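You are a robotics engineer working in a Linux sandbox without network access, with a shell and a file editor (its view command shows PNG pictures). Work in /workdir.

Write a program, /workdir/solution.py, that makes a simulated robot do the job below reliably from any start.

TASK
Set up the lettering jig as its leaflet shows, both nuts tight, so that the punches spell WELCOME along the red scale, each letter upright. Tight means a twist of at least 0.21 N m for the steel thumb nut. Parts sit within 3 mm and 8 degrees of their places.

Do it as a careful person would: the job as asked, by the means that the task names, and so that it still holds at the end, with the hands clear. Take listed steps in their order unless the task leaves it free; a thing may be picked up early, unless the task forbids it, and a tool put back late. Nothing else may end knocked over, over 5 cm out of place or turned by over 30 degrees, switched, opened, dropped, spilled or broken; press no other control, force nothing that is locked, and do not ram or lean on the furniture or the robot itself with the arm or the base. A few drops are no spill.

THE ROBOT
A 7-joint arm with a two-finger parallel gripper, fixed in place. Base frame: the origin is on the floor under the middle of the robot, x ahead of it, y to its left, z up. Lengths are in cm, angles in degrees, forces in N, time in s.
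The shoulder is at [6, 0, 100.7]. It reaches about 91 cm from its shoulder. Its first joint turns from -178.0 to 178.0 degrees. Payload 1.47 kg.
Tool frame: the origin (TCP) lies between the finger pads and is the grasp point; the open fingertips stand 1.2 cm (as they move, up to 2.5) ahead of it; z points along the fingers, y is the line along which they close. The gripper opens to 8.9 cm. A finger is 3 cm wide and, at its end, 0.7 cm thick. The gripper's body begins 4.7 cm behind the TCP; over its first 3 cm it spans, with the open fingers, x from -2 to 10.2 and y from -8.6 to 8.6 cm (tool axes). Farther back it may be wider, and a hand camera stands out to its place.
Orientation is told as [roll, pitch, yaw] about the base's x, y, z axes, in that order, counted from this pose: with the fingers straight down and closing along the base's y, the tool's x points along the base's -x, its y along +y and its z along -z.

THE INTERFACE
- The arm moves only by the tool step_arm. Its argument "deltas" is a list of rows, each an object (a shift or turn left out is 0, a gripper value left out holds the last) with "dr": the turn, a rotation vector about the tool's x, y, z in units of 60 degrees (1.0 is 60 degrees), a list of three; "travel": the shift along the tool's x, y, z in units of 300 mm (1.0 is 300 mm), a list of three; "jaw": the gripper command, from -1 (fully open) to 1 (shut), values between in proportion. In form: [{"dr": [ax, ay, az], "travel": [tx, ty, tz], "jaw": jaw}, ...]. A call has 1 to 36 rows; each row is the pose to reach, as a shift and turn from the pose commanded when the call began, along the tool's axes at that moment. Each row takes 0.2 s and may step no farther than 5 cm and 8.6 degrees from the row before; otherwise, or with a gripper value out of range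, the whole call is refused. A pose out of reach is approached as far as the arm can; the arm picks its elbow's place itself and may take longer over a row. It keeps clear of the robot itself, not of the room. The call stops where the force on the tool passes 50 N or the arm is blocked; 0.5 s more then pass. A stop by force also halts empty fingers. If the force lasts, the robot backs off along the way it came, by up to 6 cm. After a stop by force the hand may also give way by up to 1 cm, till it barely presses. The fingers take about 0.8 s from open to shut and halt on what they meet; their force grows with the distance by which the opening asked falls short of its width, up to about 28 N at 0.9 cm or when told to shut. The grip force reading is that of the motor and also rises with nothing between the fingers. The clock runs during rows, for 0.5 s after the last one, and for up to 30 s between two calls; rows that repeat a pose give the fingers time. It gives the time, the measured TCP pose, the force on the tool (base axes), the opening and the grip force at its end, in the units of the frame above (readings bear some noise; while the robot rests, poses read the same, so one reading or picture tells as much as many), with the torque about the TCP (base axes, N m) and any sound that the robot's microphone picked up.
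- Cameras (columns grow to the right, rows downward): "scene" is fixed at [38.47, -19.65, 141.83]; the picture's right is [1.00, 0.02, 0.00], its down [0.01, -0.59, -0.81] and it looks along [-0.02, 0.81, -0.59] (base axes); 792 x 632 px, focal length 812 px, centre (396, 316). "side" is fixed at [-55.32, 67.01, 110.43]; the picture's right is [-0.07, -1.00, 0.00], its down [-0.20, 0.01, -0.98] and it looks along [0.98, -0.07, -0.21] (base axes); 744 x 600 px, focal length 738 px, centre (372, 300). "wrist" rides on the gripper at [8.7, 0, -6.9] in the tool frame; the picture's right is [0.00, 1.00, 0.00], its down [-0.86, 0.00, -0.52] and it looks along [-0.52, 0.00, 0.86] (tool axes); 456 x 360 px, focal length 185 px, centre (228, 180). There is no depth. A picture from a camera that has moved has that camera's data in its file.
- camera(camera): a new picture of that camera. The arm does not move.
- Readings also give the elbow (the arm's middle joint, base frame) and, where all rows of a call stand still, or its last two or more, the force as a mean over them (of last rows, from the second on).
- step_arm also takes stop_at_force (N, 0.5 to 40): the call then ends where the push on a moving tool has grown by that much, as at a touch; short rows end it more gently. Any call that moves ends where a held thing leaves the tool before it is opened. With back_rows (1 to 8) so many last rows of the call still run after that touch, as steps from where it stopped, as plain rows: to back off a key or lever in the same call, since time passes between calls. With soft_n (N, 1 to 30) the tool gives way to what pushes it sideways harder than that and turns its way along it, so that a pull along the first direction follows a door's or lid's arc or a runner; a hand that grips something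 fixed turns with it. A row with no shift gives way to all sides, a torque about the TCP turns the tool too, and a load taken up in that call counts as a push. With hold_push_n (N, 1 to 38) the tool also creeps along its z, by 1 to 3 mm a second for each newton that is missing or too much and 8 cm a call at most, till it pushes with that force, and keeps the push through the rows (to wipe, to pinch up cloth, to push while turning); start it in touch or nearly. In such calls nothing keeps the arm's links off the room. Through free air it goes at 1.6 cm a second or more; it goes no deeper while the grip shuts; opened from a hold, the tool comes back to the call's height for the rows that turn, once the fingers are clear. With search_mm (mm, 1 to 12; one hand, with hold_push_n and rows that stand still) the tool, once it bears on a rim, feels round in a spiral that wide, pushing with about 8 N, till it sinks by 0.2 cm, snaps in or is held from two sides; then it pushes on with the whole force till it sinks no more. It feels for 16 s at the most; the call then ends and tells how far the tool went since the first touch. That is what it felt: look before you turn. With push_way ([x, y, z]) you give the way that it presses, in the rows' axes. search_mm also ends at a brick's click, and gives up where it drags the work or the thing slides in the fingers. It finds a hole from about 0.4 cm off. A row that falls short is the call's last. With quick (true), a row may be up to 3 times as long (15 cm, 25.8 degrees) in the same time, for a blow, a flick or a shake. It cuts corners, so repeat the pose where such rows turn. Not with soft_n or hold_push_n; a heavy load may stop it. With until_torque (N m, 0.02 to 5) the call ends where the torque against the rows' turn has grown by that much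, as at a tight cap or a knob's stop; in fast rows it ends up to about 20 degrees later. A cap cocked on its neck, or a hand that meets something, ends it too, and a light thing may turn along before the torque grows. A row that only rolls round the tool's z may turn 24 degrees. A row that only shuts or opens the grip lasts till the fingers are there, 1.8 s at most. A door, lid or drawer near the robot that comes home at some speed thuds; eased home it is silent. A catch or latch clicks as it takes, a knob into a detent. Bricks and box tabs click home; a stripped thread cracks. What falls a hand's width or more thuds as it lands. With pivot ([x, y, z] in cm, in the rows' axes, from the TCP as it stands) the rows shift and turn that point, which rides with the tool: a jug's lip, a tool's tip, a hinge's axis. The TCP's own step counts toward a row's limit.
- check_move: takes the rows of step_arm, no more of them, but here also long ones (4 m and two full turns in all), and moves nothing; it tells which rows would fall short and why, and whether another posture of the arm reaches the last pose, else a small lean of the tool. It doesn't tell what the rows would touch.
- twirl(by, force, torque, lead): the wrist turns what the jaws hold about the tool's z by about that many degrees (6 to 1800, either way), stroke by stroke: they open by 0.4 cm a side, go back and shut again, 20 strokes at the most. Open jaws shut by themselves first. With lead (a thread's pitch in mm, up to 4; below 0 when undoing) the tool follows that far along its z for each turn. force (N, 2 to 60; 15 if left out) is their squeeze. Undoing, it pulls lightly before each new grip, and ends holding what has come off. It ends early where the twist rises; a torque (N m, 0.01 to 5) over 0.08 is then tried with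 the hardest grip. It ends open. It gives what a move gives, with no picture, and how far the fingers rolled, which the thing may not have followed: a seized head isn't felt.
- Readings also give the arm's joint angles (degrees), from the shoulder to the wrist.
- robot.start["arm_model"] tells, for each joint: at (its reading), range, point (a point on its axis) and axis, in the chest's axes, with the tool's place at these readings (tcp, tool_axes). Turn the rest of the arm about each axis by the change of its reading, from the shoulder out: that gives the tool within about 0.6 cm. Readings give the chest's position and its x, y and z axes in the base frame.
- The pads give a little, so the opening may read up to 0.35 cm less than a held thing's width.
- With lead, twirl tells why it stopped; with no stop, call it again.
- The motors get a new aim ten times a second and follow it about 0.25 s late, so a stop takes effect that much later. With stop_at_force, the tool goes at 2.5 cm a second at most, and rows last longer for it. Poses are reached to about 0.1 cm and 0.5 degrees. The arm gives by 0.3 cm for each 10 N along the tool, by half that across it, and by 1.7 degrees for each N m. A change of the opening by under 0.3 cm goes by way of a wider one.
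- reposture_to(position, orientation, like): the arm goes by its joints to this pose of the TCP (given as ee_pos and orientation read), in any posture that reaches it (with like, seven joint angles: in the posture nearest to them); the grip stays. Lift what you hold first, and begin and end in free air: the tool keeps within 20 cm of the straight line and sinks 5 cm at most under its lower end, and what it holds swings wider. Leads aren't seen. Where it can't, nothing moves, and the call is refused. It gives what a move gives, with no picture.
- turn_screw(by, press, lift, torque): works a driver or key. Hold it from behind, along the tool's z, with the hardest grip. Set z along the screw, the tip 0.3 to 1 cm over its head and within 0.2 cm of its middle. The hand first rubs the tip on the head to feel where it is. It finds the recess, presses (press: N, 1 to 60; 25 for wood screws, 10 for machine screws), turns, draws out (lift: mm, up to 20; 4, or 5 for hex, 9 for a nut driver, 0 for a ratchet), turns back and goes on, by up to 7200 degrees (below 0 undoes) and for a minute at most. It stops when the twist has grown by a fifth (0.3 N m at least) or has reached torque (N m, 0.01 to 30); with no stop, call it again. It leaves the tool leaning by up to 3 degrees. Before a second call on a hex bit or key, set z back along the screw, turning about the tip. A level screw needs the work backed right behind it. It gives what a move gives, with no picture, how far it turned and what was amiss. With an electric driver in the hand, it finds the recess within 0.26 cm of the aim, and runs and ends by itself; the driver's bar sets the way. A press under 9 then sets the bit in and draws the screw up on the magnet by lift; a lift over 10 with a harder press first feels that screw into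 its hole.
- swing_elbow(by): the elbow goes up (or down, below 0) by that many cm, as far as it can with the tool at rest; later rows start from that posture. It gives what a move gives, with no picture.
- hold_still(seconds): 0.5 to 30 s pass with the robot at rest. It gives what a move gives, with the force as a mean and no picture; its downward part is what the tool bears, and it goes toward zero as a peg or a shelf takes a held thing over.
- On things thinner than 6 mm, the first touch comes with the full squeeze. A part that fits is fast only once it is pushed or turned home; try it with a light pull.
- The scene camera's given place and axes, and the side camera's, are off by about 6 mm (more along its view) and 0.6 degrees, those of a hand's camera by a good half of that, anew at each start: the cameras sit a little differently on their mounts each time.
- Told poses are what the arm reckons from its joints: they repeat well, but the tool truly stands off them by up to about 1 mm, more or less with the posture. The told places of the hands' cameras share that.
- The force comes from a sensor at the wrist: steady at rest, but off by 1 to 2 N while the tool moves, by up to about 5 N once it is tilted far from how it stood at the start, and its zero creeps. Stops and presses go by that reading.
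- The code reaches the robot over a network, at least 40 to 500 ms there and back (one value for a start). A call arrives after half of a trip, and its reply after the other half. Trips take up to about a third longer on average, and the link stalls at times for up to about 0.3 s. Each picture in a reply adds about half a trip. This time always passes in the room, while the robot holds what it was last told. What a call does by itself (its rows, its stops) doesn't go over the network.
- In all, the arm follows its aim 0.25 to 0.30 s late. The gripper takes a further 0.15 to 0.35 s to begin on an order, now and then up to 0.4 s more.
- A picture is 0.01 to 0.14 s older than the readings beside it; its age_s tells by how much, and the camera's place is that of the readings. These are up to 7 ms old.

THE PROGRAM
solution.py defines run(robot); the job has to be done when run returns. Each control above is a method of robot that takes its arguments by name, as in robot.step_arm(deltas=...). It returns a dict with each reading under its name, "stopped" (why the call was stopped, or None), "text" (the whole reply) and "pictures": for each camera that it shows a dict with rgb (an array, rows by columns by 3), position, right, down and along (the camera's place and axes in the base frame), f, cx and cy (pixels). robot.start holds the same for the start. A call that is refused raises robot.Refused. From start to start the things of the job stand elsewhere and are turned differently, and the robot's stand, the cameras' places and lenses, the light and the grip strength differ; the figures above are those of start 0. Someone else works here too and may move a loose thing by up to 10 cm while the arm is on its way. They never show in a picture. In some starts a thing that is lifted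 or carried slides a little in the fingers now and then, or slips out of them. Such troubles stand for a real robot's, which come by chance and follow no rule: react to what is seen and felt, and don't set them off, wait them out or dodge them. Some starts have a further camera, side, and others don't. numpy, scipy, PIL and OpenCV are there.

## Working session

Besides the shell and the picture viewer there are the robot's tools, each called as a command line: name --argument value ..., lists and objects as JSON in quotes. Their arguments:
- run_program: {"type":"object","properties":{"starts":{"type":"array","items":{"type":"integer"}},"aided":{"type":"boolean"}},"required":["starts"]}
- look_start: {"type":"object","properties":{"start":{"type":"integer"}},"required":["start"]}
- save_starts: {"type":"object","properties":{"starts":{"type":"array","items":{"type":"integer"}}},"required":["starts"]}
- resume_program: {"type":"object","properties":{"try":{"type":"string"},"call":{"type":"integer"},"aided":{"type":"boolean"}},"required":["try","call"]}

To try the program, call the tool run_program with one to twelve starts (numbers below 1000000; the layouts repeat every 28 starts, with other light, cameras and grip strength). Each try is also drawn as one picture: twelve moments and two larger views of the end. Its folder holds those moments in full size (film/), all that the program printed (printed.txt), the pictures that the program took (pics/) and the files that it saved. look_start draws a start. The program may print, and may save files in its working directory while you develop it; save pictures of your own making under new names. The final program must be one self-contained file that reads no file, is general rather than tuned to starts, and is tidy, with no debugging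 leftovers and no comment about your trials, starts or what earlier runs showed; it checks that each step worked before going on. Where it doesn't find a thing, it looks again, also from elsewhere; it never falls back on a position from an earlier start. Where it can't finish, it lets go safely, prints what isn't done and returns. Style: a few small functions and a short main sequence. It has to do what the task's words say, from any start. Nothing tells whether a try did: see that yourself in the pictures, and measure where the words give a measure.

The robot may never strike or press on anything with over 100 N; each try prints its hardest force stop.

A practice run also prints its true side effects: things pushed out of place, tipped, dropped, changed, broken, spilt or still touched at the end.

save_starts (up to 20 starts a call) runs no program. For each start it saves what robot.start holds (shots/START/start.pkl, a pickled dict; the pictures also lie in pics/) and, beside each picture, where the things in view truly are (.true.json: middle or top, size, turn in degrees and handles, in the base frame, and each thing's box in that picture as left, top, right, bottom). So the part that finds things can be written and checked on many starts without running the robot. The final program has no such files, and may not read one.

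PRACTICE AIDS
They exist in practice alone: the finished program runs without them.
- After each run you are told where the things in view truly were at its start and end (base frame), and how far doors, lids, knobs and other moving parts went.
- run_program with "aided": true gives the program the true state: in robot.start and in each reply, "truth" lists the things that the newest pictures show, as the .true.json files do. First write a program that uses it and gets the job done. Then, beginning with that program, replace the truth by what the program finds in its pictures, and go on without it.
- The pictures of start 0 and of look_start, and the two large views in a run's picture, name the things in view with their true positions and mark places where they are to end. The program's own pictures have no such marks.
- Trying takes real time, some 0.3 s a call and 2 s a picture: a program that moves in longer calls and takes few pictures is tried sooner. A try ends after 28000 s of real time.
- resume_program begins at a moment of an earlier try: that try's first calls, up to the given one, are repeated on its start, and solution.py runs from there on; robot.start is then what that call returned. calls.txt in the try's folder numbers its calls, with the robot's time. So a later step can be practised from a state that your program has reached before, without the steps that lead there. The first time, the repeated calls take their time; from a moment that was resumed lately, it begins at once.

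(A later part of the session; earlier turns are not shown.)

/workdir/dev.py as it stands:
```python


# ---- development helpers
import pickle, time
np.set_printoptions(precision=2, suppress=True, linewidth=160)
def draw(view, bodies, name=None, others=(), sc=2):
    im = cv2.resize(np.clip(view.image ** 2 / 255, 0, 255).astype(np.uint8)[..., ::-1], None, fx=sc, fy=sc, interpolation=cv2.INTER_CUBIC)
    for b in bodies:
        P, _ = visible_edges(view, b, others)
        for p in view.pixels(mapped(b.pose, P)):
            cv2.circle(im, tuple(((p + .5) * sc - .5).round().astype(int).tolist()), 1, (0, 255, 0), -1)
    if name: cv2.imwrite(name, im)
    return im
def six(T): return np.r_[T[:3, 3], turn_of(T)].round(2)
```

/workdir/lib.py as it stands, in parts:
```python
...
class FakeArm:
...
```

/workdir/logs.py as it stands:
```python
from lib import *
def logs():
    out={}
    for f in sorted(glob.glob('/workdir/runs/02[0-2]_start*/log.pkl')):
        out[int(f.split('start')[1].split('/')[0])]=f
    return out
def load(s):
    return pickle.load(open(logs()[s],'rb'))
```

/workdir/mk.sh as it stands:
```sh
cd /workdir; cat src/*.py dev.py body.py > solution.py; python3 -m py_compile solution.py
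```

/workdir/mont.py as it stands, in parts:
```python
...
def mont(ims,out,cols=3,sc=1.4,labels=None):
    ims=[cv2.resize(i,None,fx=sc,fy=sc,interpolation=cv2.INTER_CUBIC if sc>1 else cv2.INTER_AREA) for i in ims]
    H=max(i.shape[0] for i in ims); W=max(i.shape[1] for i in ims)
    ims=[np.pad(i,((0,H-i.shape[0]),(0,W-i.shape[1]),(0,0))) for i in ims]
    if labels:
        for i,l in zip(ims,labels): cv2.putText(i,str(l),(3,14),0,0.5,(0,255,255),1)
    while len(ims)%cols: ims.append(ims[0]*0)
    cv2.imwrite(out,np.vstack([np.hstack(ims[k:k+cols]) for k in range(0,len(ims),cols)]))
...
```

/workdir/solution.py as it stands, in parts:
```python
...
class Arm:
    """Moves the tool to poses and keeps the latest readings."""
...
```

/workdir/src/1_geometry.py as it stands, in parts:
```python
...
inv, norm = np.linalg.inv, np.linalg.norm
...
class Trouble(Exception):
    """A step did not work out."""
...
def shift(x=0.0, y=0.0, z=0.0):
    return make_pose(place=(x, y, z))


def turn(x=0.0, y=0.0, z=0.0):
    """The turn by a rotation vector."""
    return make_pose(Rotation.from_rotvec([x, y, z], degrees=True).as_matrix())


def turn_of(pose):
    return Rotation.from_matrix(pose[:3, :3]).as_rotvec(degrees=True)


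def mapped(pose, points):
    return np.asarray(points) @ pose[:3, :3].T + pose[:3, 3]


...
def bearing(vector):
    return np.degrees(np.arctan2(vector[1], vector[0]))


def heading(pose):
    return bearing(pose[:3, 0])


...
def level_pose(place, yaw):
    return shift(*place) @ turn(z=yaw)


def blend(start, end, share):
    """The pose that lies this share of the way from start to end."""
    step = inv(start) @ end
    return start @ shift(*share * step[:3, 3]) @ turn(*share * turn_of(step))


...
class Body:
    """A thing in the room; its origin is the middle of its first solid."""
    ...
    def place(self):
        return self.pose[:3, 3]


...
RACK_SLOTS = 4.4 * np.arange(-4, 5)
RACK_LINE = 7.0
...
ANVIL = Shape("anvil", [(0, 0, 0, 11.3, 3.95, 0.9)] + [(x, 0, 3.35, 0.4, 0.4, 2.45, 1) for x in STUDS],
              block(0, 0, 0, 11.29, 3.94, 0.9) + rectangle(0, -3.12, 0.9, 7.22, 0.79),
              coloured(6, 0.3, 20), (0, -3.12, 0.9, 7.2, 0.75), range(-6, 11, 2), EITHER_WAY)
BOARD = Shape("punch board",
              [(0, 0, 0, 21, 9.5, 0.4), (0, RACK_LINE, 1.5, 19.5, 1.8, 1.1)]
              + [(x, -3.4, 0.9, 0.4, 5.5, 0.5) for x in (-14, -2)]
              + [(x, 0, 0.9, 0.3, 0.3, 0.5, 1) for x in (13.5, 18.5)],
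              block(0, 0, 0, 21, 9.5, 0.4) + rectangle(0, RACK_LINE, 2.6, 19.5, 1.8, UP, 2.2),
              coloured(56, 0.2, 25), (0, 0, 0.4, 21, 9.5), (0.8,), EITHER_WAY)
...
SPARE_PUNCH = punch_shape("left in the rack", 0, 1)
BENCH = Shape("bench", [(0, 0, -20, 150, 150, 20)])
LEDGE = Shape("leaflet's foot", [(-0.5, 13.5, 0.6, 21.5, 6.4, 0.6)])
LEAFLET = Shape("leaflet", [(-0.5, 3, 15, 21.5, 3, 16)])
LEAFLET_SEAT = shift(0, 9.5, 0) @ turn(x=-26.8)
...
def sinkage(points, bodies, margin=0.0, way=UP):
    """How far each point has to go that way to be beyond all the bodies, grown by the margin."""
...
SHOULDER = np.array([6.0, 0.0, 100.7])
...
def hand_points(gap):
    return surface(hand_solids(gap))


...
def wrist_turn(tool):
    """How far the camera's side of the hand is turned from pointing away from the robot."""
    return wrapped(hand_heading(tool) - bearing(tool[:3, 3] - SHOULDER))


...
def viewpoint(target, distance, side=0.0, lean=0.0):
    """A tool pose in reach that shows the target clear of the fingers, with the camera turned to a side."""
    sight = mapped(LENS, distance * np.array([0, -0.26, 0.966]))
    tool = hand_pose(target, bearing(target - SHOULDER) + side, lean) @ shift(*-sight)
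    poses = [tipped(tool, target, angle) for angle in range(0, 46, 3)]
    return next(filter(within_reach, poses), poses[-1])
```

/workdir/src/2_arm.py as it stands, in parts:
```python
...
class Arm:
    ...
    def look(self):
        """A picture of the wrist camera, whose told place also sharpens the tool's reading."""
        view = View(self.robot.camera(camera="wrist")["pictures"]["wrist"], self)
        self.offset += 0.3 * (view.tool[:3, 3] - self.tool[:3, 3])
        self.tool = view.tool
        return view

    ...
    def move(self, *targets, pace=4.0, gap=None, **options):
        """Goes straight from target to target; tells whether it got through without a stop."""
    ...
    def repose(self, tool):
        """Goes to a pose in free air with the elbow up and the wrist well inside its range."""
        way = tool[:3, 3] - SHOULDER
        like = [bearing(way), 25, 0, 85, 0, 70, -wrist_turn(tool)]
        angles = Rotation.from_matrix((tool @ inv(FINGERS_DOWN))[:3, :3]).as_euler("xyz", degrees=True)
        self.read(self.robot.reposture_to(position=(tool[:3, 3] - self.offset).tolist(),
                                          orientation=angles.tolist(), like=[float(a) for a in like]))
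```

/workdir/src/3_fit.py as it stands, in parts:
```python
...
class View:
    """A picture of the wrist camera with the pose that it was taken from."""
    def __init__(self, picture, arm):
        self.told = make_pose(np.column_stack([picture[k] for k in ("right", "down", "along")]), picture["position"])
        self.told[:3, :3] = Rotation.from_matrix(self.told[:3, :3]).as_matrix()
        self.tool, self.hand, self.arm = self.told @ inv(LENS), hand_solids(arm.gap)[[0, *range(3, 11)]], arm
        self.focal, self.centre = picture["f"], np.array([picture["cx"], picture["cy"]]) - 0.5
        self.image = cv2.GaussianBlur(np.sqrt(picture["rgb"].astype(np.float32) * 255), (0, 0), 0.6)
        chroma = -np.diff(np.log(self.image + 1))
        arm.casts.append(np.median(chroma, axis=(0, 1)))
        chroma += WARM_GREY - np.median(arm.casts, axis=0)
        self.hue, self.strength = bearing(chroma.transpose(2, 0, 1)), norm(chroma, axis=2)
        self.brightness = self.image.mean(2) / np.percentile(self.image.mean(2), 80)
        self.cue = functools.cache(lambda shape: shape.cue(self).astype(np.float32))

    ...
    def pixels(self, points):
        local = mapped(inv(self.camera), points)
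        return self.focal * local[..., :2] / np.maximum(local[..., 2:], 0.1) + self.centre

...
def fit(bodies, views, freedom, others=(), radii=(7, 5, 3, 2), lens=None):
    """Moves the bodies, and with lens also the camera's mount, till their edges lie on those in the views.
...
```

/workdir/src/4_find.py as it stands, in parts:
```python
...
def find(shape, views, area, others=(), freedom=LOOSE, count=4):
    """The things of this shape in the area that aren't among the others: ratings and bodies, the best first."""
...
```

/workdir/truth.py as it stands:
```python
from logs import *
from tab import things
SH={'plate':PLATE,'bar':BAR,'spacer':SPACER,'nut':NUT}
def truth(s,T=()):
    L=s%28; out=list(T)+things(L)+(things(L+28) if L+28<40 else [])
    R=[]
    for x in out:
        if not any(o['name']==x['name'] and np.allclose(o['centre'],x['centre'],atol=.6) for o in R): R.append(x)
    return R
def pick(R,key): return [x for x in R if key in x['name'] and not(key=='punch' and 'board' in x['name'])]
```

View /workdir/pics/v.png

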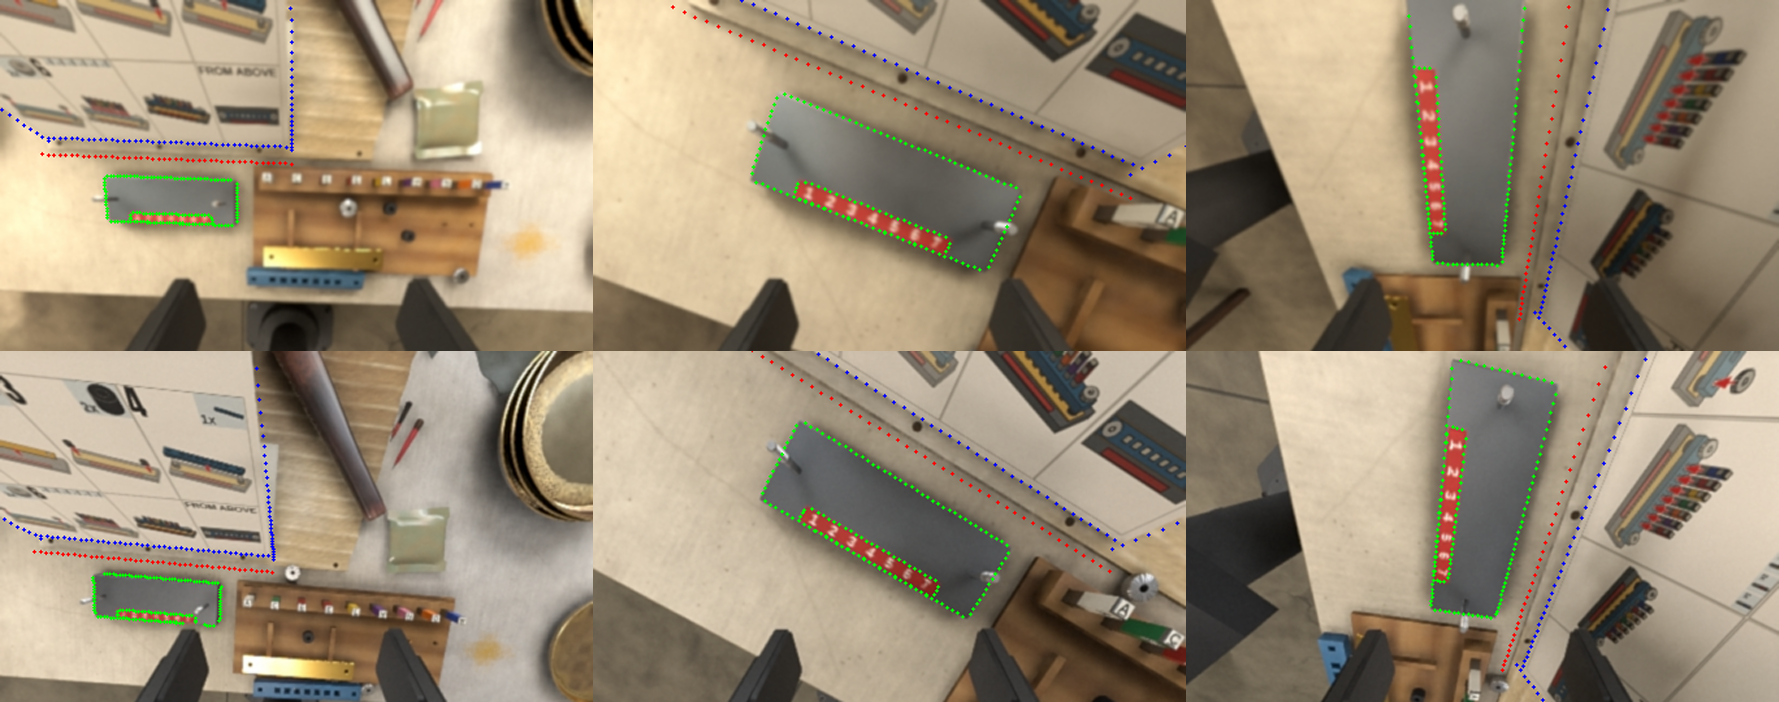

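```bash
cd /workdir; cat > src/6_place.py <<'EOF'


# ---------------------------------------------------------------- the workplace

ROUND_ABOUT = ((70, -5), (0, 35), (-70, -5))


class Workplace:
    """The arm, what it holds, and what it knows of the things on the bench."""

    def __init__(self, robot):
        self.arm = Arm(robot)
        self.furniture, self.loose, self.mounted = [], [], []
        self.anvil = self.board = self.load = None
        self.level = SHOULDER[2] - 26.5

    def things(self, *but):
        every = (*self.furniture, self.board, self.anvil, *self.mounted, *self.loose)
        return [body for body in every if body and body not in but]

    def area(self, middle, half_x, half_y):
        return level_pose((*middle[:2], self.level), heading(self.anvil.pose) if self.anvil else 0), half_x, half_y

    def headroom(self, tool, gap):
        """How far the tool has to rise for the hand and its load to pass well over everything."""
        points = hand_points(round(gap, 1))
        if self.load:
            points = np.vstack([points, mapped(self.load.pose, self.load.shape.points)])
        points = mapped(tool, points)
        return max(0, sinkage(points, self.things(), 1.2).max(), self.level + 4 - points[:, 2].min())

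    def travel(self, target, gap=None):
        """Goes over whatever stands in the way, to the target or as low over it as is safe."""
        poses = route(self.arm.aim, target)
        lifts = np.pad([self.headroom(pose, max(self.arm.gap, gap or 0)) for pose in poses], 2)
        poses = [shift(z=lifts[k:k + 5].max()) @ pose for k, pose in enumerate(poses)]
        if not self.arm.move(*poses[:1] * 2, *poses[1:], shift(z=lifts[-3]) @ target, gap=gap):
            raise Trouble(f"the arm stopped on its way: {self.arm.stopped}")

    def look_at(self, target, distance, angles):
        """Views of the target for each side and lean of the hand, from as near as there is room."""
        views = []
        for side, lean in sorted(angles, reverse=bool(wrist_turn(self.arm.aim) > 0)):
            poses = (viewpoint(target, d, side, lean) for d in range(distance, distance + 30, 2))
            pose = next((pose for pose in poses if self.headroom(pose, self.arm.gap) == 0), None)
            if pose is not None:
                self.travel(pose)
                views.append(self.arm.look())
        return views

    def find_anvil(self, scene):
        """Looks over the bench, first where the scene camera points, till it sees the anvil."""
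        way = np.array(scene["along"])
        middle = bearing(scene["position"] + way * (self.level - scene["position"][2]) / way[2] - SHOULDER)
        for swing in (0, 40, -40, 80, -80):
            targets = [mapped(level_pose((*SHOULDER[:2], self.level), middle + swing + side), (68, 0, 0))
                       for side in (-12, 12)]
            views = []
            for target in targets:
                self.arm.repose(viewpoint(target, 45, 0, 22))
                views.append(self.arm.look())
            found = find(ANVIL, views, self.area(np.mean(targets, axis=0), 55, 55), (), UPRIGHT, 2)
            if found and found[0][0] > 0.5:
                return found[0][1]
        raise Trouble("the anvil is not to be seen")

    def find_board(self):
        for side in (1, -1):
            middles = [mapped(self.anvil.pose, (side * u, -3, 0)) for u in (25, 42)]
            views = [view for middle in middles for view in self.look_at(middle, 38, [(0, 22)])]
            found = find(BOARD, views, self.area(middles[1], 45, 35), [], UPRIGHT, 2)
            if found and found[0][0] > 0.5:
                board = found[0][1]
                board.pose = board.pose @ turn(z=180 * (board.pose[:3, 0] @ self.anvil.pose[:3, 0] < 0))
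                return board
        raise Trouble("the punch board is not to be seen")

    def furnish(self):
        """Notes the bench, and the room that the leaflet takes up behind the anvil."""
        self.level = self.anvil.place[2] - ANVIL.half[2]
        foot = self.area(self.anvil.place, 0, 0)[0]
        self.furniture = [Body(BENCH, foot), Body(LEDGE, foot), Body(LEAFLET, foot @ LEAFLET_SEAT)]

    def sweep(self):
        """Close views of the bench round the anvil and the board."""
        views = self.look_at(self.anvil.place, 23, ROUND_ABOUT)
        for u, v, side, lean in ((-12, -9, 0, 35), (-10, 10, -50, 0), (2, 11, 0, 15),
                                 (14, 10, 50, 0), (15, -9, 30, 35), (2, -9, -30, 25)):
            views += self.look_at(mapped(self.board.pose, (u, v, 0)), 22, [(side, lean)])
        return views

    def survey(self, scene):
        """Finds the anvil and the board, and measures by them how the camera sits on the hand."""
        self.anvil = self.find_anvil(scene)
        self.furnish()
        self.board = self.find_board()
        self.loose = [Body(SPARE_PUNCH, self.board.pose @ shift(u, RACK_LINE, 4)) for u in RACK_SLOTS]
        views, both = self.sweep(), [self.anvil, self.board]
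        fit(both, views, UPRIGHT, both, (12, 9, 7))
        if fit(both, views, UPRIGHT, both, (7, 5, 3, 2, 2), lens=(0.4, 0.4, 0.6, 0.5, 0.5, 0.5)).min() < 0.45:
            raise Trouble("the anvil and the board could not be measured")
        self.furnish()
        return views
EOF
cat > src/5_plan.py <<'EOF'


# ---------------------------------------------------------------- planning

def route(start, end):
    """Tool poses in small steps from start to end, with the wrist turning the way that its range allows."""
    places = np.array([start[:3, 3], end[:3, 3]])
    yaws = np.array([bearing(pose[:3, 3] - SHOULDER) + wrist_turn(pose) for pose in (start, end)])
    leans = [inv(level_pose(place, yaw)) @ pose for place, yaw, pose in zip(places, yaws, (start, end))]
    angle = np.hypot(yaws[1] - yaws[0], norm(turn_of(inv(leans[0]) @ leans[1])))
    shares = np.linspace(0, 1, int(max(norm(places[1] - places[0]) / 2.5, angle / 7)) + 2)
    return [level_pose((1 - s, s) @ places, (1 - s, s) @ yaws) @ blend(*leans, s) for s in shares]
EOF
sed -i 's/^LOOSE = /UPRIGHT = (1, 1, 1, 0.02, 0.02, 5)\nLOOSE = /' src/3_fit.py
cat > body.py <<'EOF'
def run(robot):
    w=Workplace(robot); a=w.arm; log=[]; tag=['survey']; cam=robot.camera; T=[]
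    class R:
        start=robot.start
        def __getattr__(s,k): return getattr(robot,k)
        def camera(s,**k):
            r=robot.camera(**k); log.append((tag[0],r['pictures']['wrist'],a.gap)); T.extend(r['truth']); return r
    a.robot=R(); t0=time.process_time()
    views=w.survey(robot.start['pictures']['scene'])
    print(six(a.lens_error),six(w.anvil.pose),six(w.board.pose),time.process_time()-t0)
    U=[]
    for t in T:
        if any(k in t['name'] for k in('nut','spacer')) and not any(norm(np.subtract(t['centre'],u['centre']))<.6 for u in U): U.append(t)
    for k,t in enumerate(U):
        tag[0]=(t['name'],t['centre'],t['tilt']); w.look_at(np.array(t['centre']),15,ROUND_ABOUT)
    pickle.dump((log,T,a.lens_error,w.anvil.pose,w.board.pose),open('log.pkl','wb'))
EOF
sh mk.sh
```

```text
(no output)
```

run_program --starts '[46,47,48,49,50,51,52,53,54,55,57,60]' --aided true

```text
start 46: the program ran to its end; ended at 115 s after 50 calls; force stops 0; side effects: none; picture: runs/023_start46/film.png
truly, at the start (base frame, cm): blank door plate middle [43.5, 42.1, 75.9], turned -46.0 degrees; blue guide bar middle [48.3, 46.7, 76.6], turned -46.0 degrees; black spacer middle [55.4, 20.4, 74.7], turned 74.0 degrees; black spacer middle [66.9, 27.8, 75.5], turned -46.0 degrees; green letter punch middle [49.7, 55.3, 78.4], turned -46.0 degrees; red letter punch middle [52.7, 52.1, 78.4], turned -46.0 degrees; red letter punch middle [55.8, 49.0, 78.4], turned -46.0 degrees; yellow letter punch middle [58.9, 45.8, 78.4], turned -46.0 degrees; purple letter punch middle [61.9, 42.7, 78.4], turned -46.0 degrees; orange letter punch middle [68.0, 36.4, 78.4], turned -46.0 degrees; blue letter punch middle [71.1, 33.2, 78.4], turned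 -46.0 degrees; steel thumb nut middle [59.6, 36.3, 75.4], turned 18.0 degrees; steel thumb nut middle [63.1, 25.4, 75.4], turned -69.0 degrees; punch board middle [53.8, 41.0, 75.5], turned -46.0 degrees; white letter punch middle [46.6, 58.5, 78.4], turned -46.0 degrees; pink letter punch middle [65.0, 39.5, 78.4], turned -46.0 degrees
truly, at the end (base frame, cm): blank door plate middle [43.5, 42.1, 75.9], turned -46.0 degrees; blue guide bar middle [48.3, 46.7, 76.6], turned -46.0 degrees; black spacer middle [55.4, 20.4, 74.7], turned 74.0 degrees; black spacer middle [66.9, 27.8, 75.5], turned -46.0 degrees; green letter punch middle [49.7, 55.3, 78.4], turned -46.0 degrees; red letter punch middle [52.7, 52.1, 78.4], turned -46.0 degrees; red letter punch middle [55.8, 49.0, 78.4], turned -46.0 degrees; yellow letter punch middle [58.9, 45.8, 78.4], turned -46.0 degrees; purple letter punch middle [61.9, 42.7, 78.4], turned -46.0 degrees; orange letter punch middle [68.0, 36.4, 78.4], turned -46.0 degrees; blue letter punch middle [71.1, 33.2, 78.4], turned -46.0 degrees; steel thumb nut middle [59.6, 36.3, 75.4], turned 18.0 degrees; steel thumb nut middle [63.1, 25.4, 75.4], turned -69.0 degrees; pink letter punch middle [65.0, 39.5, 78.4], turned -46.0 degrees; punch board middle [53.8, 41.0, 75.5], turned -46.0 degrees; bag of polishing chalk middle [75.9, 45.2, 74.7]
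[ 0.3   0.18 -0.13 -0.22 -0.16 -0.43] [ 31.76  67.94  75.01  -0.01  -0.   -45.19] [ 53.79  40.98  74.51  -0.     0.01 -45.82] 4.890025599

start 47: the program ran to its end; ended at 91 s after 50 calls; force stops 0; side effects: none; picture: runs/023_start47/film.png
truly, at the start (base frame, cm): blank door plate middle [39.9, 44.1, 75.9], turned -45.0 degrees; blue guide bar middle [49.0, 42.1, 76.5], turned 138.0 degrees; black spacer middle [51.1, 58.8, 74.7], turned -99.0 degrees; black spacer middle [42.4, 32.0, 74.7], turned -128.0 degrees; green letter punch middle [45.8, 57.4, 78.4], turned -45.0 degrees; red letter punch middle [48.9, 54.3, 78.4], turned -45.0 degrees; red letter punch middle [52.0, 51.2, 78.4], turned -45.0 degrees; yellow letter punch middle [55.1, 48.1, 78.4], turned -45.0 degrees; purple letter punch middle [58.2, 45.0, 78.4], turned -45.0 degrees; orange letter punch middle [64.5, 38.8, 78.4], turned -45.0 degrees; blue letter punch middle [67.6, 35.7, 78.4], turned -45.0 degrees; steel thumb nut middle [32.9, 43.4, 74.6], turned -29.0 degrees; steel thumb nut middle [38.5, 37.4, 74.6], turned 37.0 degrees
truly, at the end (base frame, cm): blank door plate middle [39.9, 44.1, 75.9], turned -45.0 degrees; blue guide bar middle [49.0, 42.1, 76.5], turned 138.0 degrees; black spacer middle [51.1, 58.8, 74.7], turned -99.0 degrees; black spacer middle [42.4, 32.0, 74.7], turned -128.0 degrees; green letter punch middle [45.8, 57.4, 78.4], turned -45.0 degrees; red letter punch middle [48.9, 54.3, 78.4], turned -45.0 degrees; red letter punch middle [52.0, 51.2, 78.4], turned -45.0 degrees; yellow letter punch middle [55.1, 48.1, 78.4], turned -45.0 degrees; purple letter punch middle [58.2, 45.0, 78.4], turned -45.0 degrees;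 orange letter punch middle [64.5, 38.8, 78.4], turned -45.0 degrees; blue letter punch middle [67.6, 35.7, 78.4], turned -45.0 degrees; steel thumb nut middle [32.9, 43.4, 74.6], turned -29.0 degrees; steel thumb nut middle [38.5, 37.4, 74.6], turned 37.0 degrees; punch board middle [50.2, 43.2, 75.5], turned -45.0 degrees; white letter punch middle [42.7, 60.5, 78.4], turned -45.0 degrees; pink letter punch middle [61.4, 41.9, 78.4], turned -45.0 degrees
[-0.04  0.36  0.27  0.53  0.11  0.04] [ 28.17  71.46  75.04  -0.01  -0.01 -44.93] [ 50.17  43.17  74.56  -0.03   0.06 -44.79] 4.792892044

start 48: the program ran to its end; ended at 107 s after 50 calls; force stops 0; side effects: none; picture: runs/023_start48/film.png
truly, at the start (base frame, cm): blank door plate middle [33.3, 38.7, 75.9], turned -42.0 degrees; blue guide bar middle [37.7, 43.6, 76.6], turned -42.0 degrees; black spacer middle [47.4, 34.0, 75.5], turned 31.0 degrees; black spacer middle [33.1, 28.9, 74.7], turned -129.0 degrees; green letter punch middle [38.5, 52.2, 78.4], turned -42.0 degrees; red letter punch middle [41.8, 49.3, 78.4], turned -42.0 degrees; red letter punch middle [45.1, 46.3, 78.4], turned -42.0 degrees; yellow letter punch middle [48.3, 43.4, 78.4], turned -42.0 degrees; purple letter punch middle [51.6, 40.4, 78.4], turned -42.0 degrees; orange letter punch middle [58.1, 34.5, 78.4], turned -42.0 degrees; blue letter punch middle [61.4, 31.6, 78.4], turned -42.0 degrees; steel thumb nut middle [25.3, 36.9, 74.6], turned 165.0 degrees; steel thumb nut middle [51.0, 19.6, 75.4], turned -156.0 degrees; white letter punch middle [35.3, 55.2, 78.4], turned -42.0 degrees; jig anvil middle [21.2, 64.3, 77.3], turned -45.0 degrees
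truly, at the end (base frame, cm): blank door plate middle [33.3, 38.7, 75.9], turned -42.0 degrees; blue guide bar middle [37.7, 43.6, 76.6], turned -42.0 degrees; black spacer middle [47.4, 34.0, 75.5], turned 31.0 degrees; black spacer middle [33.1, 28.9, 74.7], turned -129.0 degrees; green letter punch middle [38.5, 52.2, 78.4], turned -42.0 degrees; red letter punch middle [41.8, 49.3, 78.4], turned -42.0 degrees; red letter punch middle [45.1, 46.3, 78.4], turned -42.0 degrees; yellow letter punch middle [48.3, 43.4, 78.4], turned -42.0 degrees; purple letter punch middle [51.6, 40.4, 78.4], turned -42.0 degrees; orange letter punch middle [58.1, 34.5, 78.4], turned -42.0 degrees; blue letter punch middle [61.4, 31.6, 78.4], turned -42.0 degrees; steel thumb nut middle [25.3, 36.9, 74.6], turned 165.0 degrees; steel thumb nut middle [51.0, 19.6, 75.4], turned -156.0 degrees; pink letter punch middle [54.9, 37.5, 78.4], turned -42.0 degrees; punch board middle [43.6, 38.2, 75.5], turned -42.0 degrees; bag of polishing chalk middle [65.3, 41.6, 74.7]
[-0.06  0.14  0.04 -0.02  0.09 -0.12] [ 21.21  64.41  74.98  -0.    -0.01 -44.99] [ 43.72  38.23  74.53  -0.     0.05 -42.05] 5.064331878

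start 49: the program ran to its end; ended at 103 s after 50 calls; force stops 0; side effects: none; picture: runs/023_start49/film.png
truly, at the start (base frame, cm): blank door plate middle [29.8, 34.6, 75.9], turned -42.0 degrees; blue guide bar middle [34.1, 39.5, 76.6], turned -42.0 degrees; black spacer middle [59.4, 30.9, 75.1], turned 54.0 degrees; black spacer middle [46.1, 28.6, 75.5], turned 22.0 degrees; green letter punch middle [34.9, 48.2, 78.4], turned -42.0 degrees; red letter punch middle [38.2, 45.3, 78.4], turned -42.0 degrees; red letter punch middle [41.5, 42.4, 78.4], turned -42.0 degrees; yellow letter punch middle [44.8, 39.4, 78.4], turned -42.0 degrees; purple letter punch middle [48.1, 36.5, 78.4], turned -42.0 degrees; orange letter punch middle [54.6, 30.7, 78.4], turned -42.0 degrees; blue letter punch middle [57.9, 27.8, 78.4], turned -42.0 degrees; steel thumb nut middle [51.3, 19.4, 75.4], turned -12.0 degrees; steel thumb nut middle [34.9, 20.4, 74.6], turned -61.0 degrees; white letter punch middle [31.6, 51.1, 78.4], turned -42.0 degrees; jig anvil middle [17.7, 60.8, 77.3], turned -45.0 degrees; punch board middle [40.1, 34.2, 75.5], turned -42.0 degrees
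truly, at the end (base frame, cm): blank door plate middle [29.8, 34.6, 75.9], turned -42.0 degrees; blue guide bar middle [34.1, 39.5, 76.6], turned -42.0 degrees; black spacer middle [59.4, 30.9, 75.1], turned 54.0 degrees; black spacer middle [46.1, 28.6, 75.5], turned 22.0 degrees; green letter punch middle [34.9, 48.2, 78.4], turned -42.0 degrees; red letter punch middle [38.2, 45.3, 78.4], turned -42.0 degrees; red letter punch middle [41.5, 42.4, 78.4], turned -42.0 degrees; yellow letter punch middle [44.8, 39.4, 78.4], turned -42.0 degrees; purple letter punch middle [48.1, 36.5, 78.4], turned -42.0 degrees; orange letter punch middle [54.6, 30.7, 78.4], turned -42.0 degrees; blue letter punch middle [57.9, 27.8, 78.4], turned -42.0 degrees; steel thumb nut middle [51.3, 19.4, 75.4], turned -12.0 degrees; steel thumb nut middle [37.7, 19.4, 74.6], turned -64.0 degrees; punch board middle [40.1, 34.2, 75.5], turned -42.0 degrees; pink letter punch middle [51.4, 33.6, 78.4], turned -42.0 degrees; white letter punch middle [31.6, 51.1, 78.4], turned -42.0 degrees
[ 0.08  0.11 -0.39 -0.29 -0.15  0.11] [ 17.82  60.75  75.04  -0.    -0.   -45.03] [ 40.33  34.12  74.58   0.03   0.01 -41.45] 4.885983511

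start 50: the program ran to its end; ended at 86 s after 50 calls; force stops 0; side effects: none; picture: runs/023_start50/film.png
truly, at the start (base frame, cm): blank door plate middle [36.3, 40.6, 75.9], turned -45.0 degrees; blue guide bar middle [43.7, 47.0, 76.2], turned -45.0 degrees; black spacer middle [49.3, 31.6, 75.5], turned 79.0 degrees; black spacer middle [59.9, 26.7, 75.5], turned -45.0 degrees; green letter punch middle [42.3, 53.9, 78.4], turned -45.0 degrees; red letter punch middle [45.4, 50.8, 78.4], turned -45.0 degrees; red letter punch middle [48.5, 47.7, 78.4], turned -45.0 degrees; yellow letter punch middle [51.6, 44.6, 78.4], turned -45.0 degrees; purple letter punch middle [54.7, 41.5, 78.4], turned -45.0 degrees; orange letter punch middle [60.9, 35.2, 78.4], turned -45.0 degrees; blue letter punch middle [64.1, 32.1, 78.4], turned -45.0 degrees; steel thumb nut middle [47.0, 24.4, 75.0], turned -151.0 degrees; steel thumb nut middle [53.3, 24.9, 75.4], turned 124.0 degrees; white letter punch middle [39.2, 57.0, 78.4], turned -45.0 degrees; jig anvil middle [24.7, 67.9, 77.3], turned -45.0 degrees
truly, at the end (base frame, cm): blank door plate middle [36.3, 40.6, 75.9], turned -45.0 degrees; blue guide bar middle [43.7, 47.0, 76.2], turned -45.0 degrees; black spacer middle [49.3, 31.6, 75.5], turned 79.0 degrees; black spacer middle [59.9, 26.7, 75.5], turned -45.0 degrees; green letter punch middle [42.3, 53.9, 78.4], turned -45.0 degrees; red letter punch middle [45.4, 50.8, 78.4], turned -45.0 degrees; red letter punch middle [48.5, 47.7, 78.4], turned -45.0 degrees; yellow letter punch middle [51.6, 44.6, 78.4], turned -45.0 degrees; purple letter punch middle [54.7, 41.5, 78.4], turned -45.0 degrees; orange letter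 punch middle [60.9, 35.2, 78.4], turned -45.0 degrees; blue letter punch middle [64.1, 32.1, 78.4], turned -45.0 degrees; steel thumb nut middle [47.0, 24.4, 75.0], turned -151.0 degrees; steel thumb nut middle [53.3, 24.9, 75.4], turned 124.0 degrees; punch board middle [46.7, 39.6, 75.5], turned -45.0 degrees; pink letter punch middle [57.8, 38.3, 78.4], turned -45.0 degrees; bag of polishing chalk middle [68.8, 45.2, 74.7]
[ 0.05 -0.1  -0.72 -0.05  0.11 -0.33] [ 24.91  67.83  75.01  -0.    -0.01 -45.17] [ 46.81  39.5   74.58  -0.01  -0.01 -45.03] 4.8489977269999995

start 51: the program ran to its end; ended at 101 s after 50 calls; force stops 0; side effects: none; picture: runs/023_start51/film.png
truly, at the start (base frame, cm): blank door plate middle [39.0, 29.0, 75.9], turned -44.0 degrees; blue guide bar middle [43.6, 33.7, 76.6], turned -44.0 degrees; black spacer middle [51.3, 15.7, 75.5], turned 74.0 degrees; black spacer middle [63.7, 31.3, 74.7], turned 135.0 degrees; green letter punch middle [44.8, 42.3, 78.4], turned -44.0 degrees; red letter punch middle [47.9, 39.3, 78.4], turned -44.0 degrees; red letter punch middle [51.1, 36.2, 78.4], turned -44.0 degrees; yellow letter punch middle [54.2, 33.1, 78.4], turned -44.0 degrees; purple letter punch middle [57.4, 30.1, 78.4], turned -44.0 degrees; orange letter punch middle [63.7, 23.9, 78.4], turned -44.0 degrees; blue letter punch middle [66.8, 20.8, 78.4], turned -44.0 degrees; steel thumb nut middle [54.2, 41.8, 74.9], turned 136.0 degrees; steel thumb nut middle [61.2, 35.5, 74.6], turned -54.0 degrees; white letter punch middle [41.6, 45.4, 78.4], turned -44.0 degrees; punch board middle [49.3, 28.1, 75.5], turned -44.0 degrees; pink letter punch middle [60.5, 27.0, 78.4], turned -44.0 degrees
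truly, at the end (base frame, cm): blank door plate middle [39.0, 29.0, 75.9], turned -44.0 degrees; blue guide bar middle [43.6, 33.7, 76.6], turned -44.0 degrees; black spacer middle [51.3, 15.7, 75.5], turned 74.0 degrees; black spacer middle [63.7, 31.3, 74.7], turned 135.0 degrees; green letter punch middle [44.8, 42.3, 78.4], turned -44.0 degrees; red letter punch middle [47.9, 39.3, 78.4], turned -44.0 degrees; red letter punch middle [51.1, 36.2, 78.4], turned -44.0 degrees; yellow letter punch middle [54.2, 33.1, 78.4], turned -44.0 degrees; purple letter punch middle [57.4, 30.1, 78.4], turned -44.0 degrees; orange letter punch middle [63.7, 23.9, 78.4], turned -44.0 degrees; blue letter punch middle [66.8, 20.8, 78.4], turned -44.0 degrees; steel thumb nut middle [54.2, 41.8, 74.9], turned 136.0 degrees; steel thumb nut middle [61.2, 35.5, 74.6], turned -54.0 degrees; pink letter punch middle [60.5, 27.0, 78.4], turned -44.0 degrees; punch board middle [49.3, 28.1, 75.5], turned -44.0 degrees; bag of polishing chalk middle [72.3, 34.6, 74.7]
[ 0.06  0.19 -0.68 -0.18  0.45 -0.01] [ 28.33  57.21  75.04  -0.01  -0.01 -45.17] [ 49.42  28.    74.53  -0.01  -0.01 -44.23] 4.942503856999999

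start 52: the program ran to its end; ended at 89 s after 50 calls; force stops 0; side effects: none; picture: runs/023_start52/film.png
truly, at the start (base frame, cm): blank door plate middle [36.4, 41.4, 75.9], turned -45.0 degrees; blue guide bar middle [39.4, 43.5, 76.6], turned 134.0 degrees; black spacer middle [47.5, 25.0, 75.1], turned -110.0 degrees; black spacer middle [38.9, 30.7, 74.7], turned -2.0 degrees; green letter punch middle [42.3, 54.7, 78.4], turned -45.0 degrees; red letter punch middle [45.4, 51.6, 78.4], turned -45.0 degrees; red letter punch middle [48.6, 48.5, 78.4], turned -45.0 degrees; yellow letter punch middle [51.7, 45.4, 78.4], turned -45.0 degrees; purple letter punch middle [54.8, 42.3, 78.4], turned -45.0 degrees; orange letter punch middle [61.0, 36.0, 78.4], turned -45.0 degrees; blue letter punch middle [64.1, 32.9, 78.4], turned -45.0 degrees; steel thumb nut middle [47.1, 44.7, 75.4], turned 46.0 degrees; steel thumb nut middle [51.5, 33.5, 75.4], turned 18.0 degrees; pink letter punch middle [57.9, 39.1, 78.4], turned -45.0 degrees; punch board middle [46.7, 40.4, 75.5], turned -45.0 degrees
truly, at the end (base frame, cm): blank door plate middle [36.4, 41.4, 75.9], turned -45.0 degrees; blue guide bar middle [39.4, 43.5, 76.6], turned 134.0 degrees; black spacer middle [47.5, 25.0, 75.1], turned -110.0 degrees; black spacer middle [38.9, 30.7, 74.7], turned -2.0 degrees; green letter punch middle [42.3, 54.7, 78.4], turned -45.0 degrees; red letter punch middle [45.4, 51.6, 78.4], turned -45.0 degrees; red letter punch middle [48.6, 48.5, 78.4], turned -45.0 degrees; yellow letter punch middle [51.7, 45.4, 78.4], turned -45.0 degrees; purple letter punch middle [54.8, 42.3, 78.4], turned -45.0 degrees; orange letter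 punch middle [61.0, 36.0, 78.4], turned -45.0 degrees; blue letter punch middle [64.1, 32.9, 78.4], turned -45.0 degrees; steel thumb nut middle [47.1, 44.7, 75.4], turned 46.0 degrees; steel thumb nut middle [51.5, 33.5, 75.4], turned 18.0 degrees; punch board middle [46.7, 40.4, 75.5], turned -45.0 degrees; pink letter punch middle [57.9, 39.1, 78.4], turned -45.0 degrees; bag of polishing chalk middle [68.8, 45.2, 74.7]
[-0.09 -0.05 -0.27 -0.18  0.25 -0.38] [ 24.56  68.02  74.94  -0.01  -0.01 -44.96] [ 46.7   40.59  74.47   0.    -0.   -44.82] 4.905540314

start 53: the program ran to its end; ended at 87 s after 50 calls; force stops 0; side effects: none; picture: runs/023_start53/film.png
truly, at the start (base frame, cm): blank door plate middle [37.5, 41.3, 75.9], turned -46.0 degrees; blue guide bar middle [59.5, 31.0, 76.1], turned -50.0 degrees; black spacer middle [46.6, 22.2, 74.7], turned -138.0 degrees; black spacer middle [43.0, 26.6, 74.7], turned 103.0 degrees; green letter punch middle [43.6, 54.5, 78.4], turned -46.0 degrees; red letter punch middle [46.7, 51.4, 78.4], turned -46.0 degrees; red letter punch middle [49.8, 48.2, 78.4], turned -46.0 degrees; yellow letter punch middle [52.9, 45.1, 78.4], turned -46.0 degrees; purple letter punch middle [55.9, 41.9, 78.4], turned -46.0 degrees; orange letter punch middle [62.1, 35.6, 78.4], turned -46.0 degrees; blue letter punch middle [65.1, 32.5, 78.4], turned -46.0 degrees; steel thumb nut middle [37.7, 31.4, 74.6], turned 5.0 degrees; steel thumb nut middle [49.2, 40.3, 75.4], turned 45.0 degrees; jig anvil middle [24.7, 67.9, 77.3], turned -45.0 degrees; white letter punch middle [40.6, 57.7, 78.4], turned -46.0 degrees
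truly, at the end (base frame, cm): blank door plate middle [37.5, 41.3, 75.9], turned -46.0 degrees; blue guide bar middle [59.5, 31.0, 76.1], turned -50.0 degrees; black spacer middle [46.6, 22.2, 74.7], turned -138.0 degrees; black spacer middle [43.0, 26.6, 74.7], turned 103.0 degrees; green letter punch middle [43.6, 54.5, 78.4], turned -46.0 degrees; red letter punch middle [46.7, 51.4, 78.4], turned -46.0 degrees; red letter punch middle [49.8, 48.2, 78.4], turned -46.0 degrees; yellow letter punch middle [52.9, 45.1, 78.4], turned -46.0 degrees; purple letter punch middle [55.9, 41.9, 78.4], turned -46.0 degrees; orange letter punch middle [62.1, 35.6, 78.4], turned -46.0 degrees; blue letter punch middle [65.1, 32.5, 78.4], turned -46.0 degrees; steel thumb nut middle [37.7, 31.4, 74.6], turned 5.0 degrees; steel thumb nut middle [49.2, 40.3, 75.4], turned 45.0 degrees; punch board middle [47.8, 40.2, 75.5], turned -46.0 degrees; pink letter punch middle [59.0, 38.8, 78.4], turned -46.0 degrees; white letter punch middle [40.6, 57.7, 78.4], turned -46.0 degrees
[-0.3  -0.42 -0.48 -0.07  0.03  0.11] [ 24.8   67.89  74.99   0.     0.01 -45.02] [ 47.95  40.15  74.45  -0.     0.03 -45.89] 4.900247165000001

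start 54: the program ran to its end; ended at 99 s after 50 calls; force stops 0; side effects: none; picture: runs/023_start54/film.png
truly, at the start (base frame, cm): blank door plate middle [34.1, 31.0, 75.9], turned -45.0 degrees; blue guide bar middle [38.8, 35.6, 76.6], turned -45.0 degrees; black spacer middle [46.6, 14.9, 75.5], turned 151.0 degrees; black spacer middle [21.6, 42.4, 74.7], turned -84.0 degrees; green letter punch middle [40.0, 44.3, 78.4], turned -45.0 degrees; red letter punch middle [43.2, 41.2, 78.4], turned -45.0 degrees; red letter punch middle [46.3, 38.1, 78.4], turned -45.0 degrees; yellow letter punch middle [49.4, 35.0, 78.4], turned -45.0 degrees; purple letter punch middle [52.5, 31.9, 78.4], turned -45.0 degrees; orange letter punch middle [58.8, 25.7, 78.4], turned -45.0 degrees; blue letter punch middle [61.9, 22.5, 78.4], turned -45.0 degrees; steel thumb nut middle [29.3, 25.6, 74.6], turned -148.0 degrees; steel thumb nut middle [49.5, 10.8, 75.2], turned 85.0 degrees; pink letter punch middle [55.6, 28.8, 78.4], turned -45.0 degrees; punch board middle [44.5, 30.0, 75.5], turned -45.0 degrees
truly, at the end (base frame, cm): blank door plate middle [34.1, 31.0, 75.9], turned -45.0 degrees; blue guide bar middle [38.8, 35.6, 76.6], turned -45.0 degrees; black spacer middle [46.6, 14.9, 75.5], turned 151.0 degrees; black spacer middle [21.6, 42.4, 74.7], turned -84.0 degrees; green letter punch middle [40.0, 44.3, 78.4], turned -45.0 degrees; red letter punch middle [43.2, 41.2, 78.4], turned -45.0 degrees; red letter punch middle [46.3, 38.1, 78.4], turned -45.0 degrees; yellow letter punch middle [49.4, 35.0, 78.4], turned -45.0 degrees; purple letter punch middle [52.5, 31.9, 78.4], turned -45.0 degrees; orange letter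 punch middle [58.8, 25.7, 78.4], turned -45.0 degrees; blue letter punch middle [61.9, 22.5, 78.4], turned -45.0 degrees; steel thumb nut middle [29.3, 25.6, 74.6], turned -148.0 degrees; steel thumb nut middle [49.5, 10.8, 75.2], turned 85.0 degrees; pink letter punch middle [55.6, 28.8, 78.4], turned -45.0 degrees; punch board middle [44.5, 30.0, 75.5], turned -45.0 degrees; bag of polishing chalk middle [65.3, 34.6, 74.7]
[ 0.   -0.38 -0.02 -0.12  0.5   0.18] [ 21.02  57.27  75.05  -0.    -0.02 -44.96] [ 44.4   29.98  74.58   0.01   0.   -44.78] 4.823699208

start 55: the program ran to its end; ended at 91 s after 50 calls; force stops 0; side effects: none; picture: runs/023_start55/film.png
truly, at the start (base frame, cm): blank door plate middle [36.3, 33.5, 75.9], turned -45.0 degrees; blue guide bar middle [41.0, 38.2, 76.6], turned -45.0 degrees; black spacer middle [45.5, 17.7, 75.0], turned -36.0 degrees; black spacer middle [63.7, 32.7, 74.7], turned 101.0 degrees; green letter punch middle [42.3, 46.8, 78.4], turned -45.0 degrees; red letter punch middle [45.4, 43.7, 78.4], turned -45.0 degrees; red letter punch middle [48.5, 40.6, 78.4], turned -45.0 degrees; yellow letter punch middle [51.6, 37.5, 78.4], turned -45.0 degrees; purple letter punch middle [54.7, 34.4, 78.4], turned -45.0 degrees; orange letter punch middle [60.9, 28.2, 78.4], turned -45.0 degrees; blue letter punch middle [64.1, 25.1, 78.4], turned -45.0 degrees; steel thumb nut middle [54.5, 28.2, 75.4], turned -89.0 degrees; steel thumb nut middle [58.9, 21.1, 75.4], turned 96.0 degrees; pink letter punch middle [57.8, 31.3, 78.4], turned -45.0 degrees; punch board middle [46.7, 32.5, 75.5], turned -45.0 degrees
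truly, at the end (base frame, cm): blank door plate middle [36.3, 33.5, 75.9], turned -45.0 degrees; blue guide bar middle [41.0, 38.2, 76.6], turned -45.0 degrees; black spacer middle [45.5, 17.7, 75.0], turned -36.0 degrees; black spacer middle [63.7, 32.7, 74.7], turned 101.0 degrees; green letter punch middle [42.3, 46.8, 78.4], turned -45.0 degrees; red letter punch middle [45.4, 43.7, 78.4], turned -45.0 degrees; red letter punch middle [48.5, 40.6, 78.4], turned -45.0 degrees; yellow letter punch middle [51.6, 37.5, 78.4], turned -45.0 degrees; purple letter punch middle [54.7, 34.4, 78.4], turned -45.0 degrees; orange letter punch middle [60.9, 28.2, 78.4], turned -45.0 degrees; blue letter punch middle [64.1, 25.1, 78.4], turned -45.0 degrees; steel thumb nut middle [54.5, 28.2, 75.4], turned -89.0 degrees; steel thumb nut middle [58.9, 21.1, 75.4], turned 96.0 degrees; pink letter punch middle [57.8, 31.3, 78.4], turned -45.0 degrees; punch board middle [46.7, 32.5, 75.5], turned -45.0 degrees; bag of polishing chalk middle [68.8, 38.1, 74.7]
[-0.2  -0.32 -0.7   0.04  0.21  0.04] [ 24.66  60.81  74.95   0.    -0.   -45.01] [ 46.62  32.47  74.49  -0.01  -0.02 -44.91] 4.930857243

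start 57: the program ran to its end; ended at 104 s after 50 calls; force stops 0; side effects: none; picture: runs/023_start57/film.png
truly, at the start (base frame, cm): blank door plate middle [43.2, 27.0, 75.9], turned -45.0 degrees; blue guide bar middle [47.9, 31.6, 76.6], turned -45.0 degrees; black spacer middle [60.6, 36.1, 75.2], turned 27.0 degrees; black spacer middle [37.4, 24.8, 74.7], turned 79.0 degrees; green letter punch middle [49.2, 40.3, 78.4], turned -45.0 degrees; red letter punch middle [52.3, 37.2, 78.4], turned -45.0 degrees; red letter punch middle [55.4, 34.0, 78.4], turned -45.0 degrees; yellow letter punch middle [58.5, 30.9, 78.4], turned -45.0 degrees; purple letter punch middle [61.6, 27.8, 78.4], turned -45.0 degrees; orange letter punch middle [67.8, 21.6, 78.4], turned -45.0 degrees; blue letter punch middle [70.9, 18.4, 78.4], turned -45.0 degrees; steel thumb nut middle [66.2, 15.1, 75.4], turned -92.0 degrees; steel thumb nut middle [58.8, 6.5, 75.1], turned 91.0 degrees; jig anvil middle [31.8, 53.7, 77.3], turned -45.0 degrees; white letter punch middle [46.1, 43.4, 78.4], turned -45.0 degrees
truly, at the end (base frame, cm): blank door plate middle [43.2, 27.0, 75.9], turned -45.0 degrees; blue guide bar middle [47.9, 31.6, 76.6], turned -45.0 degrees; black spacer middle [60.6, 36.1, 75.2], turned 27.0 degrees; black spacer middle [37.4, 24.8, 74.7], turned 79.0 degrees; green letter punch middle [49.2, 40.3, 78.4], turned -45.0 degrees; red letter punch middle [52.3, 37.2, 78.4], turned -45.0 degrees; red letter punch middle [55.4, 34.0, 78.4], turned -45.0 degrees; yellow letter punch middle [58.5, 30.9, 78.4], turned -45.0 degrees; purple letter punch middle [61.6, 27.8, 78.4], turned -45.0 degrees; orange letter punch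 middle [67.8, 21.6, 78.4], turned -45.0 degrees; blue letter punch middle [70.9, 18.4, 78.4], turned -45.0 degrees; steel thumb nut middle [66.2, 15.1, 75.4], turned -92.0 degrees; steel thumb nut middle [58.8, 6.5, 75.1], turned 91.0 degrees; pink letter punch middle [64.7, 24.7, 78.4], turned -45.0 degrees; punch board middle [53.6, 26.0, 75.5], turned -45.0 degrees; bag of polishing chalk middle [75.9, 31.0, 74.7]
[ 0.29  0.01 -0.32 -0.29  0.03 -0.03] [ 31.91  53.66  74.88  -0.01  -0.02 -45.04] [ 53.71  25.83  74.44  -0.01   0.02 -45.1 ] 4.881237497000001

start 60: the program ran to its end; ended at 94 s after 50 calls; force stops 0; side effects: none; picture: runs/023_start60/film.png
truly, at the start (base frame, cm): blank door plate middle [39.9, 37.1, 75.9], turned -45.0 degrees; blue guide bar middle [44.5, 41.7, 76.6], turned -45.0 degrees; black spacer middle [50.6, 26.5, 75.5], turned 158.0 degrees; black spacer middle [63.4, 23.1, 75.5], turned -45.0 degrees; green letter punch middle [45.8, 50.4, 78.4], turned -45.0 degrees; red letter punch middle [48.9, 47.3, 78.4], turned -45.0 degrees; red letter punch middle [52.0, 44.1, 78.4], turned -45.0 degrees; yellow letter punch middle [55.1, 41.0, 78.4], turned -45.0 degrees; purple letter punch middle [58.3, 37.9, 78.4], turned -45.0 degrees; orange letter punch middle [64.5, 31.7, 78.4], turned -45.0 degrees; blue letter punch middle [67.6, 28.6, 78.4], turned -45.0 degrees; steel thumb nut middle [57.8, 33.6, 75.4], turned -43.0 degrees; steel thumb nut middle [52.0, 19.9, 75.1], turned 74.0 degrees; white letter punch middle [42.7, 53.5, 78.4], turned -45.0 degrees; punch board middle [50.2, 36.1, 75.5], turned -45.0 degrees; jig anvil middle [28.3, 64.4, 77.3], turned -45.0 degrees
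truly, at the end (base frame, cm): blank door plate middle [39.9, 37.1, 75.9], turned -45.0 degrees; blue guide bar middle [44.5, 41.7, 76.6], turned -45.0 degrees; black spacer middle [50.6, 26.5, 75.5], turned 158.0 degrees; black spacer middle [63.4, 23.1, 75.5], turned -45.0 degrees; green letter punch middle [45.8, 50.4, 78.4], turned -45.0 degrees; red letter punch middle [48.9, 47.3, 78.4], turned -45.0 degrees; red letter punch middle [52.0, 44.1, 78.4], turned -45.0 degrees; yellow letter punch middle [55.1, 41.0, 78.4], turned -45.0 degrees; purple letter punch middle [58.3, 37.9, 78.4], turned -45.0 degrees; orange letter punch middle [64.5, 31.7, 78.4], turned -45.0 degrees; blue letter punch middle [67.6, 28.6, 78.4], turned -45.0 degrees; steel thumb nut middle [57.8, 33.6, 75.4], turned -43.0 degrees; steel thumb nut middle [52.0, 19.9, 75.1], turned 74.0 degrees; punch board middle [50.2, 36.1, 75.5], turned -45.0 degrees; pink letter punch middle [61.4, 34.8, 78.4], turned -45.0 degrees; white letter punch middle [42.7, 53.5, 78.4], turned -45.0 degrees
[ 0.13 -0.04  0.23  0.07 -0.15  0.18] [ 28.43  64.2   75.04  -0.    -0.03 -45.23] [ 50.31  35.88  74.56  -0.02   0.03 -45.04] 5.053275026000001
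```

```bash
cd /workdir; cat > close.py <<'EOF'
from truth import *
def closes():
    for f in sorted(glob.glob('/workdir/runs/023_start*/log.pkl')):
        s=int(f.split('start')[1].split('/')[0]); log,T,L,A,B=pickle.load(open(f,'rb')); arm=FakeArm(L)
        V=[(t,View(p,arm)) for t,p,g in log]
        w=Workplace.__new__(Workplace); w.arm=arm; w.anvil=Body(ANVIL,A); w.board=Body(BOARD,B); w.mounted=[]; w.load=None; w.furnish()
        w.loose=[Body(SPARE_PUNCH,B@shift(u,7,4)) for u in RACK_SLOTS]
        G={}
        for t,v in V:
            if t!='survey': G.setdefault((t[0],tuple(t[1]),t[2]),[]).append(v)
        yield s,w,[v for t,v in V if t=='survey'][4:],G,T
EOF
cat > t9.py <<'EOF'
from close import *
ims=[];lab=[]
for s,w,SV,G,T in closes():
    for (n,c,t),vs in G.items():
        if t>0 or len(ims)%7==0:
          for v in vs:
            ims.append(cv2.getRectSubPix((v.image[...,::-1]**2/255).clip(0,255).astype(np.uint8),(64,64),tuple(v.pixels(np.array(c))))); lab.append('%d t%d d%d'%(s,t,norm(v.camera[:3,3]-c)))
mont(ims,'pics/v.png',12,2.3,lab)
EOF
python3 t9.py
```

```text
(no output)
```

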